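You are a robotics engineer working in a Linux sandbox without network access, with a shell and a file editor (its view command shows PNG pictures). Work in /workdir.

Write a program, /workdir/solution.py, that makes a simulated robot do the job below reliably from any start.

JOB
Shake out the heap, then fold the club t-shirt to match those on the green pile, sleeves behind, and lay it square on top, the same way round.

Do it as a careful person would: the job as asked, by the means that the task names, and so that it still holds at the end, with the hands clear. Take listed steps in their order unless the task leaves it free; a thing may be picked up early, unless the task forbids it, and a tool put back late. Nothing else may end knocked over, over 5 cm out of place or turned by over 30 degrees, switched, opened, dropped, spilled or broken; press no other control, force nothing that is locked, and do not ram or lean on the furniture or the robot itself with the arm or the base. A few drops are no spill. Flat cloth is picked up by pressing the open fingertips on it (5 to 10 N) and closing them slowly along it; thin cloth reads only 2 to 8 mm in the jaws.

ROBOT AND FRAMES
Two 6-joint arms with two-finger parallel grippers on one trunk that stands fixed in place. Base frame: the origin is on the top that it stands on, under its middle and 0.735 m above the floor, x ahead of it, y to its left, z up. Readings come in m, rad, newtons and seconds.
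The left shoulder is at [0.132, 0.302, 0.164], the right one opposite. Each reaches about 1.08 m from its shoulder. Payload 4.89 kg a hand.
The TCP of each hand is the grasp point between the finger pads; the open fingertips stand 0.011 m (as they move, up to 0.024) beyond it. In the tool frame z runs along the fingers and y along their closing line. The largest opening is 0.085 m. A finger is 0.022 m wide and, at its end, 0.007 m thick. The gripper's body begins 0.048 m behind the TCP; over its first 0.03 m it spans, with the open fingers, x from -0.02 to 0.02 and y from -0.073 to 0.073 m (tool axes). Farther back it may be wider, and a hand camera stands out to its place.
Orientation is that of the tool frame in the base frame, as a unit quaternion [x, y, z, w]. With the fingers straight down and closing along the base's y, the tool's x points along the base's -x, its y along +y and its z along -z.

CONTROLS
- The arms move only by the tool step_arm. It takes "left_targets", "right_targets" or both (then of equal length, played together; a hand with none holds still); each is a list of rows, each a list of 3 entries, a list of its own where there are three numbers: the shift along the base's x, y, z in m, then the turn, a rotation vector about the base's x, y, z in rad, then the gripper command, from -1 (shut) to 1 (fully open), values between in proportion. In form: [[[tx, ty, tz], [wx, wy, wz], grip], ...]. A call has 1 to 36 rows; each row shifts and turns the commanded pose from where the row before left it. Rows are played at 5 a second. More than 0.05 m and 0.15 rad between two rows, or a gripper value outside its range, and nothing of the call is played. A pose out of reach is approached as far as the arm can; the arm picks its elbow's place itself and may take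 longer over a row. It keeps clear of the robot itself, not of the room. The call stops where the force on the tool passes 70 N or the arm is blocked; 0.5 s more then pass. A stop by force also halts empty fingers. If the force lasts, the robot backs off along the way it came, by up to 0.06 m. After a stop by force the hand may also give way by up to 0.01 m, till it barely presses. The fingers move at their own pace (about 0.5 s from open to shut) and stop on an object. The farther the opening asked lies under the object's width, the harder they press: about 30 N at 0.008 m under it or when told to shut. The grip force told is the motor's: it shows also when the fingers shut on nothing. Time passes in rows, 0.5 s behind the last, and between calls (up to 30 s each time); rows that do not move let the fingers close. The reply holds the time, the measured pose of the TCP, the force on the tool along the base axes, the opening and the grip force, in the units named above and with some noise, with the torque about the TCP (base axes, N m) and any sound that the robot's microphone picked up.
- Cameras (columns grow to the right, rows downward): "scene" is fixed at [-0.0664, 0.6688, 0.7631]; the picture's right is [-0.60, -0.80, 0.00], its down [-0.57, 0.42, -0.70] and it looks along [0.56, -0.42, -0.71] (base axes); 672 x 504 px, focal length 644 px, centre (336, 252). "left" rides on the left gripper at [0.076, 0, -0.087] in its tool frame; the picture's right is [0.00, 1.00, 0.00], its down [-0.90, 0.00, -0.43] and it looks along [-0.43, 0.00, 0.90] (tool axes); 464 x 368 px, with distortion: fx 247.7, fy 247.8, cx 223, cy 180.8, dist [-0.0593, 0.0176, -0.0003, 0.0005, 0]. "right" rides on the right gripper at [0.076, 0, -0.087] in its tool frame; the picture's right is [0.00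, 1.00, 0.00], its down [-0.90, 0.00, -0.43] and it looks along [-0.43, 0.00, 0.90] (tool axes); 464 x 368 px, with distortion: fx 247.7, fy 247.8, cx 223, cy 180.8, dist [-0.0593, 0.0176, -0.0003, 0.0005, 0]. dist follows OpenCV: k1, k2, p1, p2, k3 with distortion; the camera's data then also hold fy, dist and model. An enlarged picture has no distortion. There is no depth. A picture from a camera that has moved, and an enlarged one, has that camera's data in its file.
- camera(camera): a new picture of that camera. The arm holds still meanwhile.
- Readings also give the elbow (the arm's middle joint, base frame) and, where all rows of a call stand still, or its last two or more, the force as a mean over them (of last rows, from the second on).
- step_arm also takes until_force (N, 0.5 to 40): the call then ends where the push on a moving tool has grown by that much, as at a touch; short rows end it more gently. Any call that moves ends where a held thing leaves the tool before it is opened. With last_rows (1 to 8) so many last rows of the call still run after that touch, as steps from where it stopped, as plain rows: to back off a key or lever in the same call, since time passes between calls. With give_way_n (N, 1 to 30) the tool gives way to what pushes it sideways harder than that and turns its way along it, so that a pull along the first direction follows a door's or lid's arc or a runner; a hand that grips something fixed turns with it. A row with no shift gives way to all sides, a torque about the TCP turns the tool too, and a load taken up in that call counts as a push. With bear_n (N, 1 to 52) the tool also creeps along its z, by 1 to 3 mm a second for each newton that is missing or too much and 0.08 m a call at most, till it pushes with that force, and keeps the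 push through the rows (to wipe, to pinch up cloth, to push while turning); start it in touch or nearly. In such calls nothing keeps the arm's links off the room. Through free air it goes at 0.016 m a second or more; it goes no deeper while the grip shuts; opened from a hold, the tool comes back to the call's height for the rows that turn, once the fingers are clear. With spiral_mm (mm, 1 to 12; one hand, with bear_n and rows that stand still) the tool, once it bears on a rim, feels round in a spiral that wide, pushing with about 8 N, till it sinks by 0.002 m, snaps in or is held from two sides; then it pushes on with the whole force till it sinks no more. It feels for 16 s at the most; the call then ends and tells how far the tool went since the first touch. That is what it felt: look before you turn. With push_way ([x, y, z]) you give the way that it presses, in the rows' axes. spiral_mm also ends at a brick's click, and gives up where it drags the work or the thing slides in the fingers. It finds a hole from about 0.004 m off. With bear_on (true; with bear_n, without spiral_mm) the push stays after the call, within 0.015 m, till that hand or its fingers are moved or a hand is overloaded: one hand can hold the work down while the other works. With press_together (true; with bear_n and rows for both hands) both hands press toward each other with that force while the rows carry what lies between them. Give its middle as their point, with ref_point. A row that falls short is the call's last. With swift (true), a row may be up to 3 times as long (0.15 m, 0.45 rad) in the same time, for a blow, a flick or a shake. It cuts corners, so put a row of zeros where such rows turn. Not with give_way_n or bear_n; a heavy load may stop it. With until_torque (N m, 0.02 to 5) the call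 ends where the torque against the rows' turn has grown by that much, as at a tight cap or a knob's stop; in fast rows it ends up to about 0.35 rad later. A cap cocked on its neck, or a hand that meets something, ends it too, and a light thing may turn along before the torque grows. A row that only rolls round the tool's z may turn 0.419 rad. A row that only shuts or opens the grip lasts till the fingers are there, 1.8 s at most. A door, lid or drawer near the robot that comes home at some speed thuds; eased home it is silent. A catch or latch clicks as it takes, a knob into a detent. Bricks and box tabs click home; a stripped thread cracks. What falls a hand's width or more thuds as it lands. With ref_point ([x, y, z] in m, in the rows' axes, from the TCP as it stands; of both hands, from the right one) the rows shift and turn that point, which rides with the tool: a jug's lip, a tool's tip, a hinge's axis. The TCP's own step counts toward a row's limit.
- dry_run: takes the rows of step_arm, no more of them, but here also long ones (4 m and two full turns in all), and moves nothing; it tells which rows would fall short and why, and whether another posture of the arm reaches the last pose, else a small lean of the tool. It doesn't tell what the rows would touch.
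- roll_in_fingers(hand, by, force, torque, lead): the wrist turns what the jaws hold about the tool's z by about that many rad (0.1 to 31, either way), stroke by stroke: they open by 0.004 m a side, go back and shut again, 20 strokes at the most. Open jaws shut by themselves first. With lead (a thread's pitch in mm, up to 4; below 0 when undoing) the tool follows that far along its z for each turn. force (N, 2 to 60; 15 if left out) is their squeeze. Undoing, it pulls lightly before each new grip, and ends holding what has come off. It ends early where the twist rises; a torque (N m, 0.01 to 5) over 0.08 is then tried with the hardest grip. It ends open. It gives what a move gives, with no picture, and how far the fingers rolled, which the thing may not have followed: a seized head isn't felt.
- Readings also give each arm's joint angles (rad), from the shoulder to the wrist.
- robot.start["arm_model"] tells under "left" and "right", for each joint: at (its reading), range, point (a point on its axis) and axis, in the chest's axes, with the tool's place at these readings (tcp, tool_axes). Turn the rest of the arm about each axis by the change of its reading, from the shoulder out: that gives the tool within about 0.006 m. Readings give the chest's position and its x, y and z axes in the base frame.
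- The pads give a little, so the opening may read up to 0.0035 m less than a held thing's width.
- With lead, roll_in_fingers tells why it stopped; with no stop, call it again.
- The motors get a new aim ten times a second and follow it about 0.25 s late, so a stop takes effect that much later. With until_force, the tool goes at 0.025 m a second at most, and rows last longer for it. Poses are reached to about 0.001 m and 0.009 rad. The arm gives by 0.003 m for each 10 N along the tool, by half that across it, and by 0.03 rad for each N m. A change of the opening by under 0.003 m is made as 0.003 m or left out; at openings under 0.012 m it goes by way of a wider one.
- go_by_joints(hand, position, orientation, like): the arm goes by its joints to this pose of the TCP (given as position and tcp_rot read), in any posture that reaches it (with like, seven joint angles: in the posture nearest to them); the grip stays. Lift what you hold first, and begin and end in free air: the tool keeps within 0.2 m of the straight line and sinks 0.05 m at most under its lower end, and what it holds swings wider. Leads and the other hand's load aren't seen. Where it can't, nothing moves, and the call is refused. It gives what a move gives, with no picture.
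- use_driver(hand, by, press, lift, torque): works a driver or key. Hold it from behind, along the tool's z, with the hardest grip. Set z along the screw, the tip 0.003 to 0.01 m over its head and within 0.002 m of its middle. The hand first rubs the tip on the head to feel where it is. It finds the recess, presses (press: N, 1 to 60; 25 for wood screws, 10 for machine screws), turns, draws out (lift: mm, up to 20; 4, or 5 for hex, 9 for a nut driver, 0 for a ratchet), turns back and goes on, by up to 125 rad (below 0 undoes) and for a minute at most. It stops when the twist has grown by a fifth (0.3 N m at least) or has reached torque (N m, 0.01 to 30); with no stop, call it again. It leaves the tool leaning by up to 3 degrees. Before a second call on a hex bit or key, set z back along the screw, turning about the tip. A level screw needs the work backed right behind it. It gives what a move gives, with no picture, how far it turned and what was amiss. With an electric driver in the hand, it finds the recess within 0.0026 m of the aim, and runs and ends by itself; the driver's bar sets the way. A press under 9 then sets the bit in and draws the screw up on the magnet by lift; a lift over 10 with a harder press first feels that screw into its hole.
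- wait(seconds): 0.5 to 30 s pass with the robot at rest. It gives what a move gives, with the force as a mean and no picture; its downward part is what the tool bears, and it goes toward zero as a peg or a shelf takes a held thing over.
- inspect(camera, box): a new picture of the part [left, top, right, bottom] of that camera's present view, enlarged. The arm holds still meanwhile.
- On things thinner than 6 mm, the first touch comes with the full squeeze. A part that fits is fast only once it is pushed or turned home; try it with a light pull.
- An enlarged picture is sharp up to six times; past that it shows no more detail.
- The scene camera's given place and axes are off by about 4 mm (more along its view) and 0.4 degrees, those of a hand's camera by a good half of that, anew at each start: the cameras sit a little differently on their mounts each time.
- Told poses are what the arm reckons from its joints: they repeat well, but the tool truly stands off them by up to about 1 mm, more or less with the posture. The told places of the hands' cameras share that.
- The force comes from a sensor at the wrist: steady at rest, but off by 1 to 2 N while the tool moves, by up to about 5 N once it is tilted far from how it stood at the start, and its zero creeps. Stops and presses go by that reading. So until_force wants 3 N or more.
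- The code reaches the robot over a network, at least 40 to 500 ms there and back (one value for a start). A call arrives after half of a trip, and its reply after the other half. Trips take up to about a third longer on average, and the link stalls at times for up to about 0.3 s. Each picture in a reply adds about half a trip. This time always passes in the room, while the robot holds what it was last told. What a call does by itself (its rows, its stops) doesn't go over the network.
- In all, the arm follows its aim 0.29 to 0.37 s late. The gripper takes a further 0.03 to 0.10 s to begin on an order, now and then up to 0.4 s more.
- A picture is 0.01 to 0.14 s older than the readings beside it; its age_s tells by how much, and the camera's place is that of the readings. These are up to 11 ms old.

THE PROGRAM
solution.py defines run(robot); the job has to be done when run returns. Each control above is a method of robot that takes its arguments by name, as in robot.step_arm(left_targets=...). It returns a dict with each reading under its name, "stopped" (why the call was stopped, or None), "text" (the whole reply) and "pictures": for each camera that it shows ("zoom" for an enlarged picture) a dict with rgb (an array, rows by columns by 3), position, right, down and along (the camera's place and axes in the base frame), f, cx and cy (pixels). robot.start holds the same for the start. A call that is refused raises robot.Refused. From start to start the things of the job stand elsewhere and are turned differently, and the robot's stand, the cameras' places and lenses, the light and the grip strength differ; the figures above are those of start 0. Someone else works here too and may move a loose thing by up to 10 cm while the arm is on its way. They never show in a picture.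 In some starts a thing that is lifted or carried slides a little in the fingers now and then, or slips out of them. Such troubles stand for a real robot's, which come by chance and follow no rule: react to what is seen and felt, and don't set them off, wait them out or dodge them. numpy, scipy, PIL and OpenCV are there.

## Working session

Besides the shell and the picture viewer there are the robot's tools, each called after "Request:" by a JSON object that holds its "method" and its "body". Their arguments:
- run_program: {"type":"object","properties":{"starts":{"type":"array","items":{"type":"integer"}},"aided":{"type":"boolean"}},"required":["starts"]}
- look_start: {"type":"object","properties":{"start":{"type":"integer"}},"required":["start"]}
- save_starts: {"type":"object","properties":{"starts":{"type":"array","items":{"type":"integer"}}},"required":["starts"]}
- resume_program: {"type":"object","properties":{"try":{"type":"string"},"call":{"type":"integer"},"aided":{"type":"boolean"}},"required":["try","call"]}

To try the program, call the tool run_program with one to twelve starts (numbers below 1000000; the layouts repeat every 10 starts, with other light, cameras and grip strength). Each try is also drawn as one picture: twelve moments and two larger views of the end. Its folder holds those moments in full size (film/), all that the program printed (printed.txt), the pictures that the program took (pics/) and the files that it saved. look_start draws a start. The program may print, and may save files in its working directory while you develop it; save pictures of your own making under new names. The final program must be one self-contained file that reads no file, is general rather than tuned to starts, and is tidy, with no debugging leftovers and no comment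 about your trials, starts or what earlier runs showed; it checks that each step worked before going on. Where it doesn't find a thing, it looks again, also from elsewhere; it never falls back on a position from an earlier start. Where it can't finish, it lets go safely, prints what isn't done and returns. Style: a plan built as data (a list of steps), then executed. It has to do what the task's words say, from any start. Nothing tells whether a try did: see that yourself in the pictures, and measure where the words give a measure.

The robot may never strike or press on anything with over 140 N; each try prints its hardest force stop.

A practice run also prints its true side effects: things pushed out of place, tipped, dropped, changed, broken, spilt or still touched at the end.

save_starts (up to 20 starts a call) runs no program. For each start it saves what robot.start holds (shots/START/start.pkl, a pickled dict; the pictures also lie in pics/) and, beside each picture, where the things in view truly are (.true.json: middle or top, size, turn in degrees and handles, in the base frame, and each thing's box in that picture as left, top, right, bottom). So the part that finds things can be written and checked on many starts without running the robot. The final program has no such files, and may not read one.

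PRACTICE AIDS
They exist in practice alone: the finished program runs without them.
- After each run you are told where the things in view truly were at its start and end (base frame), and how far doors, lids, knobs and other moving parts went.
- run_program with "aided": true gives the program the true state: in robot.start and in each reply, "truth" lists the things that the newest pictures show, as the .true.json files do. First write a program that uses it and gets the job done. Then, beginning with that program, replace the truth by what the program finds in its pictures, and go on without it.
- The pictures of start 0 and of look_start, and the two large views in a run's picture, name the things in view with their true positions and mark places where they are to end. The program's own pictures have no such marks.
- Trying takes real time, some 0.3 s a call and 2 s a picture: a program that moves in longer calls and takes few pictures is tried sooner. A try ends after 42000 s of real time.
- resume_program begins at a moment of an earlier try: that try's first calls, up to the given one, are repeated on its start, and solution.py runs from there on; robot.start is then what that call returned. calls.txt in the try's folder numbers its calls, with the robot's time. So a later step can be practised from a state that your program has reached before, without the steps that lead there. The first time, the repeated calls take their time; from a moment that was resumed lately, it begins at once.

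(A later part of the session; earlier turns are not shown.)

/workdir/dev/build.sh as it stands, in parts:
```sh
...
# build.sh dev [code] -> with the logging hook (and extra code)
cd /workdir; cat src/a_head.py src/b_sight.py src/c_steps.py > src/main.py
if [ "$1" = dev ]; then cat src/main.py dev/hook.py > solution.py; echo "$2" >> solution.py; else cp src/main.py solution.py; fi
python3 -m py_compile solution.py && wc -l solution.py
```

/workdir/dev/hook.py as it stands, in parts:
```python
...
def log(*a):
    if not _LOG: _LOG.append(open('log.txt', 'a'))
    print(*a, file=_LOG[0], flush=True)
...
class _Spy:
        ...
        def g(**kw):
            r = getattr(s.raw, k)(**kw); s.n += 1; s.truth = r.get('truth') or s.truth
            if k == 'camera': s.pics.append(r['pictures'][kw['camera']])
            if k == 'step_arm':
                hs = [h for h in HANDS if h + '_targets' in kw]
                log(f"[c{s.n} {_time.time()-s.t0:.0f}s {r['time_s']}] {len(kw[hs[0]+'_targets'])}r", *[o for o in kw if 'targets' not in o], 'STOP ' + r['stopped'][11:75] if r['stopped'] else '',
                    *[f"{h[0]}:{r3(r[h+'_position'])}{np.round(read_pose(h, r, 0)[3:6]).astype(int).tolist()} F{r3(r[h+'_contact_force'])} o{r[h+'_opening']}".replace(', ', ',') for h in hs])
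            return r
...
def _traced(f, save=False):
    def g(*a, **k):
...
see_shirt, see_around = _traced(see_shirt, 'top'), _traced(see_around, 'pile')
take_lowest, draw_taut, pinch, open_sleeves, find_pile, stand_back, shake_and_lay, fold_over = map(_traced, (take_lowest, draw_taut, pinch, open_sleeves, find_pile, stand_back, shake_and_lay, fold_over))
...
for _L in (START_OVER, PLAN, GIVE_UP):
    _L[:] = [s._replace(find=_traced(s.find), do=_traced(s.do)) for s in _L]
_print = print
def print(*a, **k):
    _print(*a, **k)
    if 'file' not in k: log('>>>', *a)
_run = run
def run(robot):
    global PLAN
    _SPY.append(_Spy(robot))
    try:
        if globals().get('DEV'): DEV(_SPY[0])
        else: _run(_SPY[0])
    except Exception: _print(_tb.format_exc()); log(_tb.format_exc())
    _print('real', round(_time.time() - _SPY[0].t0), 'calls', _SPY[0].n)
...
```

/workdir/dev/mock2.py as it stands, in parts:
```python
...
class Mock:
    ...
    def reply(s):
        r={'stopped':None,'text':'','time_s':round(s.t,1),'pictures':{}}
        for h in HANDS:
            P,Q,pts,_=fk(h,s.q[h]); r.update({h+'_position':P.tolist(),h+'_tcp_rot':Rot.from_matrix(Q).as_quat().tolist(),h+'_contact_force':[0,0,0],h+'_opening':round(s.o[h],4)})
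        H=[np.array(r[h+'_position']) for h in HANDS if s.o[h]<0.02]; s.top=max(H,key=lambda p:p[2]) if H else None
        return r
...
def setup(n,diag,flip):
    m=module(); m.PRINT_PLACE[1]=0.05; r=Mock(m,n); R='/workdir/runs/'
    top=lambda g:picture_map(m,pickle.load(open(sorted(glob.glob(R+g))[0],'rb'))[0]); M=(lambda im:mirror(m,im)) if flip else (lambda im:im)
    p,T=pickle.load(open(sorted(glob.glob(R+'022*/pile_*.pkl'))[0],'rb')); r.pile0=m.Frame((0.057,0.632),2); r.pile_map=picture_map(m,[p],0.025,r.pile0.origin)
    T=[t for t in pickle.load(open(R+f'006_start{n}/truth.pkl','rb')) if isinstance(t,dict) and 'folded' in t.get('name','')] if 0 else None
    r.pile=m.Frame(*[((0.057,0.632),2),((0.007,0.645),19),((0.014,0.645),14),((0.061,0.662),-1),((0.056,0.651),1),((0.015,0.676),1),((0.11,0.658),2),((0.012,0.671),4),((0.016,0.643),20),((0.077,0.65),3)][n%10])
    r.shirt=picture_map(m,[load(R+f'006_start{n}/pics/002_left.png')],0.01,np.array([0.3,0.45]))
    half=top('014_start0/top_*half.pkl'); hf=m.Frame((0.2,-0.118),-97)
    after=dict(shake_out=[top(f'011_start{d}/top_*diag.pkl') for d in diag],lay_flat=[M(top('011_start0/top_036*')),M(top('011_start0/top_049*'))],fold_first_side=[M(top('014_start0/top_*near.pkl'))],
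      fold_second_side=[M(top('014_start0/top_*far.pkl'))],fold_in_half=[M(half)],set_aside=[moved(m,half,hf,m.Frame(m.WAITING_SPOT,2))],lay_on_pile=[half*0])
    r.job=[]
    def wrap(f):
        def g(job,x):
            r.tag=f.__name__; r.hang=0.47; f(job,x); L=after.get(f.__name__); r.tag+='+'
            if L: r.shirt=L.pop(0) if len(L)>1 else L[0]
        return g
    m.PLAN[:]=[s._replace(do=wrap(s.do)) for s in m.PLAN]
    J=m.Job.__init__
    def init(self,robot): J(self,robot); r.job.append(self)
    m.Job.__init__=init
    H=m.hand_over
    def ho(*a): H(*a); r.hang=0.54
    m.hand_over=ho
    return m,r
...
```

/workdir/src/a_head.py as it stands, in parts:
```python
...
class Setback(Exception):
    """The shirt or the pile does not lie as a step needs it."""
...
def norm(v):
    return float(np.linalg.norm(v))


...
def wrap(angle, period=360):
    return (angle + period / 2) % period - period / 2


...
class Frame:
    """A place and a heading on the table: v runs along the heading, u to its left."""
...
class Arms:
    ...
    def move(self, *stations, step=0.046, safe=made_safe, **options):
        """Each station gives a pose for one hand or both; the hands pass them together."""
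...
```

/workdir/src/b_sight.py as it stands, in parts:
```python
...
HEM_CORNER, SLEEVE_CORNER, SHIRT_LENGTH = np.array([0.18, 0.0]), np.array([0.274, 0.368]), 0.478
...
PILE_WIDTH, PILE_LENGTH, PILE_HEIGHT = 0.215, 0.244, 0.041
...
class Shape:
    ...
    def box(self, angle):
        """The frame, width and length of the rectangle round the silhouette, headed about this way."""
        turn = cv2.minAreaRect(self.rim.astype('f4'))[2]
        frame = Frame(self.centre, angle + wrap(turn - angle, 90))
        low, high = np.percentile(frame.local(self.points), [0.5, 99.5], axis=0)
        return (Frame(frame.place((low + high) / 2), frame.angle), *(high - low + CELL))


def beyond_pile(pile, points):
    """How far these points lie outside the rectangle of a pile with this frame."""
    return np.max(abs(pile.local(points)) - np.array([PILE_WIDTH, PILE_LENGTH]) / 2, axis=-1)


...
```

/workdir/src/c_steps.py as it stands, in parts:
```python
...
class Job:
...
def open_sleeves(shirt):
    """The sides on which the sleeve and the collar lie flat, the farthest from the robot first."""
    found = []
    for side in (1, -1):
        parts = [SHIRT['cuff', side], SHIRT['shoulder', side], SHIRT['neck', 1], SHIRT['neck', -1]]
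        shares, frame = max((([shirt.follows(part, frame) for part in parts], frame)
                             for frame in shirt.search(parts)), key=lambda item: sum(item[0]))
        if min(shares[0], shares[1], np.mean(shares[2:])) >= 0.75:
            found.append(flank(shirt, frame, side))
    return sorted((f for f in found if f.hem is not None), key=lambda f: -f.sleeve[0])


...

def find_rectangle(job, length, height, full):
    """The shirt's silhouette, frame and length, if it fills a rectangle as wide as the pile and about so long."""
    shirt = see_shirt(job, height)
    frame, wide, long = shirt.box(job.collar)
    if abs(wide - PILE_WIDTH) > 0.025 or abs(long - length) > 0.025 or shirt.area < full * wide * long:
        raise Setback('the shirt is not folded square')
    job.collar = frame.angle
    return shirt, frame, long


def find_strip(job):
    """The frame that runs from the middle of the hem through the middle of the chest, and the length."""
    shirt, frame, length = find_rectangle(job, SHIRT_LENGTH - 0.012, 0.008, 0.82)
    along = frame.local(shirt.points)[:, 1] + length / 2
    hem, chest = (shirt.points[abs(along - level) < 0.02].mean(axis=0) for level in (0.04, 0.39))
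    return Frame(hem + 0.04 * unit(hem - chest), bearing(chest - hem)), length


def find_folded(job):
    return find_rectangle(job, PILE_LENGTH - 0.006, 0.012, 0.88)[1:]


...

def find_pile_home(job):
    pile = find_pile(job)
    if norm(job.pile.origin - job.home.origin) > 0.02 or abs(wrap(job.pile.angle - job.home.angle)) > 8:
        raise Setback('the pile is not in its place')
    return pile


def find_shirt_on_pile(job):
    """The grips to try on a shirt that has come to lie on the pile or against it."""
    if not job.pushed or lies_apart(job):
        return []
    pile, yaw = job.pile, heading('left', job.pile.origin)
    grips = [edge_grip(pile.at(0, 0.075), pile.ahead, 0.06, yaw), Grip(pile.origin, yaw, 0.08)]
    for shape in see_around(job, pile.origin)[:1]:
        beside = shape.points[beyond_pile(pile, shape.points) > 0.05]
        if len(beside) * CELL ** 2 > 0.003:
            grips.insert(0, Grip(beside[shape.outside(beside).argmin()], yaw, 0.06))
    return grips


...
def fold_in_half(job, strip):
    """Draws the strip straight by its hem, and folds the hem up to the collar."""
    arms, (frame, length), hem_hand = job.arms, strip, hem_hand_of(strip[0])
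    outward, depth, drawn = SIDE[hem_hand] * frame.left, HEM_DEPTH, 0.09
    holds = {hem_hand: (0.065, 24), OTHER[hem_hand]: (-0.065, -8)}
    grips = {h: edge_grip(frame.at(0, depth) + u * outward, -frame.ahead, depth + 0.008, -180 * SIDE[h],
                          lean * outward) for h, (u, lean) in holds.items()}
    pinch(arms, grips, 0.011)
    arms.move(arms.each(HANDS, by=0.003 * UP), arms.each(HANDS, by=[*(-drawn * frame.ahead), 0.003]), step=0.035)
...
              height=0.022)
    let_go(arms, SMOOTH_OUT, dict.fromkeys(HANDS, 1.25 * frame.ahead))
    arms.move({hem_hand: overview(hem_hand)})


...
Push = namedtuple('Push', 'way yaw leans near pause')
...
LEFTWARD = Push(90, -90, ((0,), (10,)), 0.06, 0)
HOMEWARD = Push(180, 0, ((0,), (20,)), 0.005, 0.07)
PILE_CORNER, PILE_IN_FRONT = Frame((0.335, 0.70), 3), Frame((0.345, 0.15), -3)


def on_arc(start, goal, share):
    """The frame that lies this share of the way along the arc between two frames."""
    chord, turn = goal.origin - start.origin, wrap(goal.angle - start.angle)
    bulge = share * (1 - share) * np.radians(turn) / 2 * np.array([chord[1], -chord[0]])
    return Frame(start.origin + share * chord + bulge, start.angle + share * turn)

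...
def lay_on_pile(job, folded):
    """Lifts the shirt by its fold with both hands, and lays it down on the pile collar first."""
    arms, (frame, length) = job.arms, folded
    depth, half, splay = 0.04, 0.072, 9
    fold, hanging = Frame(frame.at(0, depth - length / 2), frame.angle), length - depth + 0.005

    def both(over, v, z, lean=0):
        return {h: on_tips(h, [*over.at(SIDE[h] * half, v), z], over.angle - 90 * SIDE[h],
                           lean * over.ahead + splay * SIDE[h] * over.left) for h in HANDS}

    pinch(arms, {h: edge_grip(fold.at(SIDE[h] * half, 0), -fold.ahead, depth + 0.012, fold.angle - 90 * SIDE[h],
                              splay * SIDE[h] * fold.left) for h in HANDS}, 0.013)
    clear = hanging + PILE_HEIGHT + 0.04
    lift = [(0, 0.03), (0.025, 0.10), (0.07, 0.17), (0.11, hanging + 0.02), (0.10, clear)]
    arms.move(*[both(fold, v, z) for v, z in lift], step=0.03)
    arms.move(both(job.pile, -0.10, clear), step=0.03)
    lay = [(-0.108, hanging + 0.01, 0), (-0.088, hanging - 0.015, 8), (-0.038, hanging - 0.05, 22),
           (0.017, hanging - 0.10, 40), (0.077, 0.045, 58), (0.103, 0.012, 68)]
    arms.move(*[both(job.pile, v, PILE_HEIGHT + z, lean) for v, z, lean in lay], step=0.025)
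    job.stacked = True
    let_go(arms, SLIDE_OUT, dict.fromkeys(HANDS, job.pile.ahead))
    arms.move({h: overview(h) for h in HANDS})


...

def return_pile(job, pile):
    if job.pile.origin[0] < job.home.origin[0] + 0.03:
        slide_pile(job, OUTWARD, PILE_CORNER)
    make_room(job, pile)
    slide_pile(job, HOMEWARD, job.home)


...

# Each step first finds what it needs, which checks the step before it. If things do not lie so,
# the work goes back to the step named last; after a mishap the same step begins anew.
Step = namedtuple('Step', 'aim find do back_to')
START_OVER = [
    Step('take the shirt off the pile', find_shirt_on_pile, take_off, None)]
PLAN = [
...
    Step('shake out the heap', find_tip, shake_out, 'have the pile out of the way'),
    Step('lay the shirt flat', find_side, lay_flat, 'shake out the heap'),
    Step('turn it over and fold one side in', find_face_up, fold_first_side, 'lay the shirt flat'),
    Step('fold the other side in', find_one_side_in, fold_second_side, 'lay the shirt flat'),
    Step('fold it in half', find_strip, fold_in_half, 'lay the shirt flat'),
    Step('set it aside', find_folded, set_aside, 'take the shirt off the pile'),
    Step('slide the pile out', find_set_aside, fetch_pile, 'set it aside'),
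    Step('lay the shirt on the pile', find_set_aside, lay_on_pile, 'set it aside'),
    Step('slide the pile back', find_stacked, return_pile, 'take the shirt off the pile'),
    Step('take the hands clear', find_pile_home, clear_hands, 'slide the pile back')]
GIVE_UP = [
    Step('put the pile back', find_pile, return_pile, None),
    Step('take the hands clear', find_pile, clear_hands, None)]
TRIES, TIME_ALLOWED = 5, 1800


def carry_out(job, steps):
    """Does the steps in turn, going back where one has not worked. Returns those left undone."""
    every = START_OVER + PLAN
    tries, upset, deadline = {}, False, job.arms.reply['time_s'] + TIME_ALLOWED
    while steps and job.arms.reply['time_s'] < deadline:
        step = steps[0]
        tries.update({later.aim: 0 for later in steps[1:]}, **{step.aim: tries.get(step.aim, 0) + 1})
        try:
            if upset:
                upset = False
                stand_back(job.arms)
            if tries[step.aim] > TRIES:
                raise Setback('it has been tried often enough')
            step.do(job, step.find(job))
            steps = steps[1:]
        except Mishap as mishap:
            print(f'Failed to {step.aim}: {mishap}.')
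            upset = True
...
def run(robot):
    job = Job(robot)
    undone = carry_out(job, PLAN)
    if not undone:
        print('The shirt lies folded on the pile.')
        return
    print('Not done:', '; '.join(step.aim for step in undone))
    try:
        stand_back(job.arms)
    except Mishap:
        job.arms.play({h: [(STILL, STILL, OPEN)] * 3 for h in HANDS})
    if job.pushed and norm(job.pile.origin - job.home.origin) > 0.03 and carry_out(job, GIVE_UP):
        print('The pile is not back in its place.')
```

View /workdir/m.png

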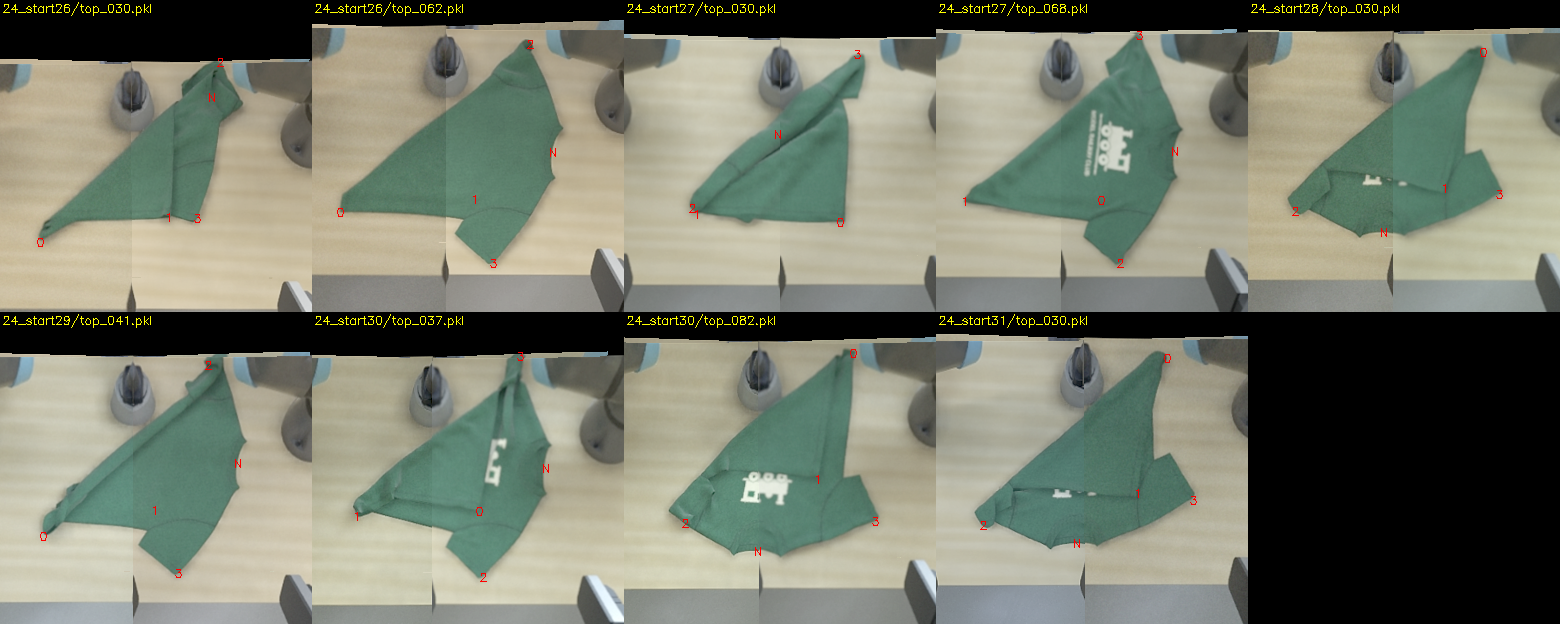

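```bash
cd /workdir
python3 - <<'EOF'
def sub(f,a,b):
    s=open(f).read(); assert s.count(a)==1,(a,s.count(a)); open(f,'w').write(s.replace(a,b))
def between(f,a,b,new):
    s=open(f).read(); i=s.index(a); j=s.index(b,i); open(f,'w').write(s[:i]+new+s[j:])
A,B,C='src/a_head.py','src/b_sight.py','src/c_steps.py'
sub(C,"if min(shares[0], shares[1], np.mean(shares[2:])) >= 0.75:","if shares[0] >= 0.6 and min(shares[1], np.mean(shares[2:])) >= 0.75:")
between(C,"def find_rectangle","def find_strip",'''def find_rectangle(job, height, shortest, longest, full):
    """The shirt's silhouette, frame and length, if it fills so much of a rectangle as wide as the pile."""
    shirt = see_shirt(job, height)
    frame, width, length = shirt.box(job.collar)
    if not (-0.022 < width - PILE_WIDTH < 0.015 and shortest < length < longest and shirt.area > full * width * length):
        raise Setback('the shirt is not folded square')
    job.collar = frame.angle
    return shirt, frame, length


''')
sub(C,"find_rectangle(job, SHIRT_LENGTH - 0.012, 0.008, 0.82)","find_rectangle(job, 0.008, 0.45, 0.49, 0.82)")
sub(C,"find_rectangle(job, PILE_LENGTH - 0.006, 0.012, 0.88)","find_rectangle(job, 0.012, 0.222, 0.255, 0.88)")
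between(C,"def find_pile_home","def find_shirt_on_pile",'''def is_home(job):
    return norm(job.pile.origin - job.home.origin) < 0.025 and abs(wrap(job.pile.angle - job.home.angle)) < 12


def find_pile_home(job):
    pile = find_pile(job)
    if not is_home(job):
        raise Setback('the pile is not in its place')
    return pile


def find_still_square(job):
    pile = find_pile(job)
    if beyond_pile(job.pile, pile.rim).max() > 0.025:
        raise Setback('the shirt has shifted on the pile')
    return pile


''')
sub(C,"""    fold_over(arms, {h: g.place + (length + 0.008 - 2 * depth - drawn) * frame.ahead for h, g in grips.items()},
              height=0.022)""","""    landing = length - max(0, 0.464 - length)       # the chest's half stays as long as the pile
    fold_over(arms, {h: g.place + (landing - 2 * depth - drawn) * frame.ahead for h, g in grips.items()}, height=0.022)""")
between(C,"    arms.move(both(job.pile, -0.10, clear), step=0.03)","    job.stacked = True",'''    lay = [(0.104 - behind * hanging - drawn * DRAG, PILE_HEIGHT + above * hanging, lean)
           for behind, drawn, above, lean in LAYING]
    arms.move(both(job.pile, lay[0][0], clear), step=0.03)
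    arms.move(*[both(job.pile, *station) for station in lay], step=0.025)
''')
sub(C,"""PILE_CORNER, PILE_IN_FRONT = Frame((0.335, 0.70), 3), Frame((0.345, 0.15), -3)
""","""PILE_CORNER, PILE_IN_FRONT = Frame((0.335, 0.70), 3), Frame((0.345, 0.15), -3)

# The fingers' way down onto the pile: how far behind its end they are, in hanging lengths and in shares
# of the last pull that draws the shirt smooth, how high above the pile, in hanging lengths, and their lean.
LAYING = [(1, 1, 1.05, 0), (0.9, 1, 0.92, 8), (0.65, 1, 0.74, 22), (0.39, 0.9, 0.49, 40), (0.11, 0.5, 0.225, 58),
          (0, 0, 0.06, 68)]
DRAG = 0.04
""")
sub(C,"Push(180, 0, ((0,), (20,)), 0.005, 0.07)","Push(180, 0, ((0,), (20,)), 0.015, 0.07)")
sub(C,"""def return_pile(job, pile):
    if job.pile""","""def return_pile(job, pile):
    if is_home(job):
        return
    if job.pile""")
between(C,"# Each step first finds","def run(robot)",'''# Each step first finds what it needs, which checks the step before it. If things do not lie so,
# the work goes back to the step named last; after a mishap the same step begins anew.
Step = namedtuple('Step', 'aim find do back_to')
START_OVER = [
    Step('take the shirt off the pile', find_shirt_on_pile, take_off, None)]
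PLAN = [
    Step('have the pile out of the way', find_bare_pile, make_room, 'take the shirt off the pile'),
    Step('shake out the heap', find_tip, shake_out, 'have the pile out of the way'),
    Step('lay the shirt flat', find_side, lay_flat, 'shake out the heap'),
    Step('turn it over and fold one side in', find_face_up, fold_first_side, 'lay the shirt flat'),
    Step('fold the other side in', find_one_side_in, fold_second_side, 'lay the shirt flat'),
    Step('fold it in half', find_strip, fold_in_half, 'lay the shirt flat'),
    Step('set it aside', find_folded, set_aside, 'take the shirt off the pile'),
    Step('slide the pile out', find_set_aside, fetch_pile, 'set it aside'),
    Step('lay the shirt on the pile', find_set_aside, lay_on_pile, 'set it aside'),
    Step('see that it lies square', find_stacked, None, 'take the shirt off the pile'),
    Step('slide the pile back', find_pile, return_pile, None),
    Step('see that the pile is in its place', find_pile_home, None, 'slide the pile back'),
    Step('take the hands clear', find_still_square, clear_hands, 'take the shirt off the pile')]
GIVE_UP = [
    Step('put the pile back', find_pile, return_pile, None),
    Step('take the hands clear', find_pile_home, clear_hands, None)]
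TRIES = 5
TIME_ALLOWED = 1600         # seconds after which no step is gone back to


def carry_out(job, steps):
    """Does the steps in turn, going back where one has not worked. Returns those left undone."""
    every = START_OVER + PLAN
    tries, upset = {}, False
    while steps:
        step = steps[0]
        tries.update({later.aim: 0 for later in steps[1:]}, **{step.aim: tries.get(step.aim, 0) + 1})
        try:
            if upset:
                upset = False
                stand_back(job.arms)
            if tries[step.aim] > TRIES:
                raise Setback('it has been tried often enough')
            found = step.find(job)
            if step.do:
                step.do(job, found)
            steps = steps[1:]
        except Mishap as mishap:
            print(f'Failed to {step.aim}: {mishap}.')
            upset = True
            if tries[step.aim] > 2 * TRIES:
                break
        except Setback as setback:
            print(f'Cannot {step.aim} yet: {setback}.')
            if step.back_to is None or job.arms.reply['time_s'] > TIME_ALLOWED:
                break
            steps = every[[earlier.aim for earlier in every].index(step.back_to):]
    return steps


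''')
sub(C,"if job.pushed and norm(job.pile.origin - job.home.origin) > 0.03 and carry_out(job, GIVE_UP):","if job.pushed and not is_home(job) and carry_out(job, GIVE_UP):")
sub('dev/hook.py',"do=_traced(s.do))","do=s.do and _traced(s.do))")
sub('dev/mock2.py',"s._replace(do=wrap(s.do))","s._replace(do=s.do and wrap(s.do))")
EOF
cat > /tmp/extra.py <<'EOF'
TIME_ALLOWED = 950
def DEV(robot):
    global DRAG
    i = [s.aim for s in PLAN].index('see that it lies square'); f = PLAN[i].find; n = []
    def once(job):
        global DRAG
        n.append(1); log('variant', DRAG); DRAG = 0.015
        v = f(job)
        if len(n) == 1 and 'Mock' not in type(robot.raw).__name__: raise Setback('FORCED')
        return v
    PLAN[i] = PLAN[i]._replace(find=once)
    _run(robot)
EOF
dev/build.sh dev "$(cat /tmp/extra.py)"; python3 dev/mock2.py 8 0 0 & python3 dev/mock2.py 1 3 1; wait
```

```text
1269 solution.py
MOCK shake_out near {'left.cam-shoulder': 0.022} l:[-.075,.21,.04] r:[.314,-.222,.04]
Cannot turn it over and fold one side in yet: the shirt does not lie flat.
The shirt lies folded on the pile.
real 15 calls 140
sim time 323.2
MOCK shake_out near {'left.cam-shoulder': 0.022} l:[-.075,.21,.04] r:[.314,-.222,.04]
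Cannot turn it over and fold one side in yet: the shirt does not lie flat.
The shirt lies folded on the pile.
real 15 calls 140
sim time 327.4
```

```bash
cd /workdir; cat /tmp/extra.py; wc -l solution.py src/*.py; tail -30 solution.py
```

```text
TIME_ALLOWED = 950
def DEV(robot):
    global DRAG
    i = [s.aim for s in PLAN].index('see that it lies square'); f = PLAN[i].find; n = []
    def once(job):
        global DRAG
        n.append(1); log('variant', DRAG); DRAG = 0.015
        v = f(job)
        if len(n) == 1 and 'Mock' not in type(robot.raw).__name__: raise Setback('FORCED')
        return v
    PLAN[i] = PLAN[i]._replace(find=once)
    _run(robot)
  1269 solution.py
   373 src/a_head.py
   196 src/b_sight.py
   606 src/c_steps.py
  1175 src/main.py
  3619 total
    except Exception: _print(_tb.format_exc()); log(_tb.format_exc())
    _print('real', round(_time.time() - _SPY[0].t0), 'calls', _SPY[0].n)
LAYOUTS = [(.057,.632),(.007,.645),(.014,.645),(.061,.662),(.056,.651),(.015,.676),(.11,.658),(.012,.671),(.016,.643),(.077,.65)]
def _variant(robot):
    return int(abs(robot.start['pictures']['left']['cx']) * 1000)
def _layout(robot):
    P = [t['centre'] for t in robot.start.get('truth') or [] if 'folded' in t['name']]
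    return None if not P else int(np.argmin([norm(np.array(l) - max(P, key=lambda c: c[2])[:2]) for l in LAYOUTS]))
def _snap(names):
    """Pictures after chosen moves of a step: {function name: {move count: cameras}}"""
    import sys
    move, count = Arms.move, {}
    def m(self, *a, **k):
        move(self, *a, **k)
        f = sys._getframe(1).f_code.co_name; count[f] = count.get(f, 0) + 1
        for c in names.get(f, {}).get(count[f], ()):
            self.robot.camera(camera=c); log('    snap', f, c); _SPY[0].tell('snap')
    Arms.move = m
TIME_ALLOWED = 950
def DEV(robot):
    global DRAG
    i = [s.aim for s in PLAN].index('see that it lies square'); f = PLAN[i].find; n = []
    def once(job):
        global DRAG
        n.append(1); log('variant', DRAG); DRAG = 0.015
        v = f(job)
        if len(n) == 1 and 'Mock' not in type(robot.raw).__name__: raise Setback('FORCED')
        return v
    PLAN[i] = PLAN[i]._replace(find=once)
    _run(robot)
```

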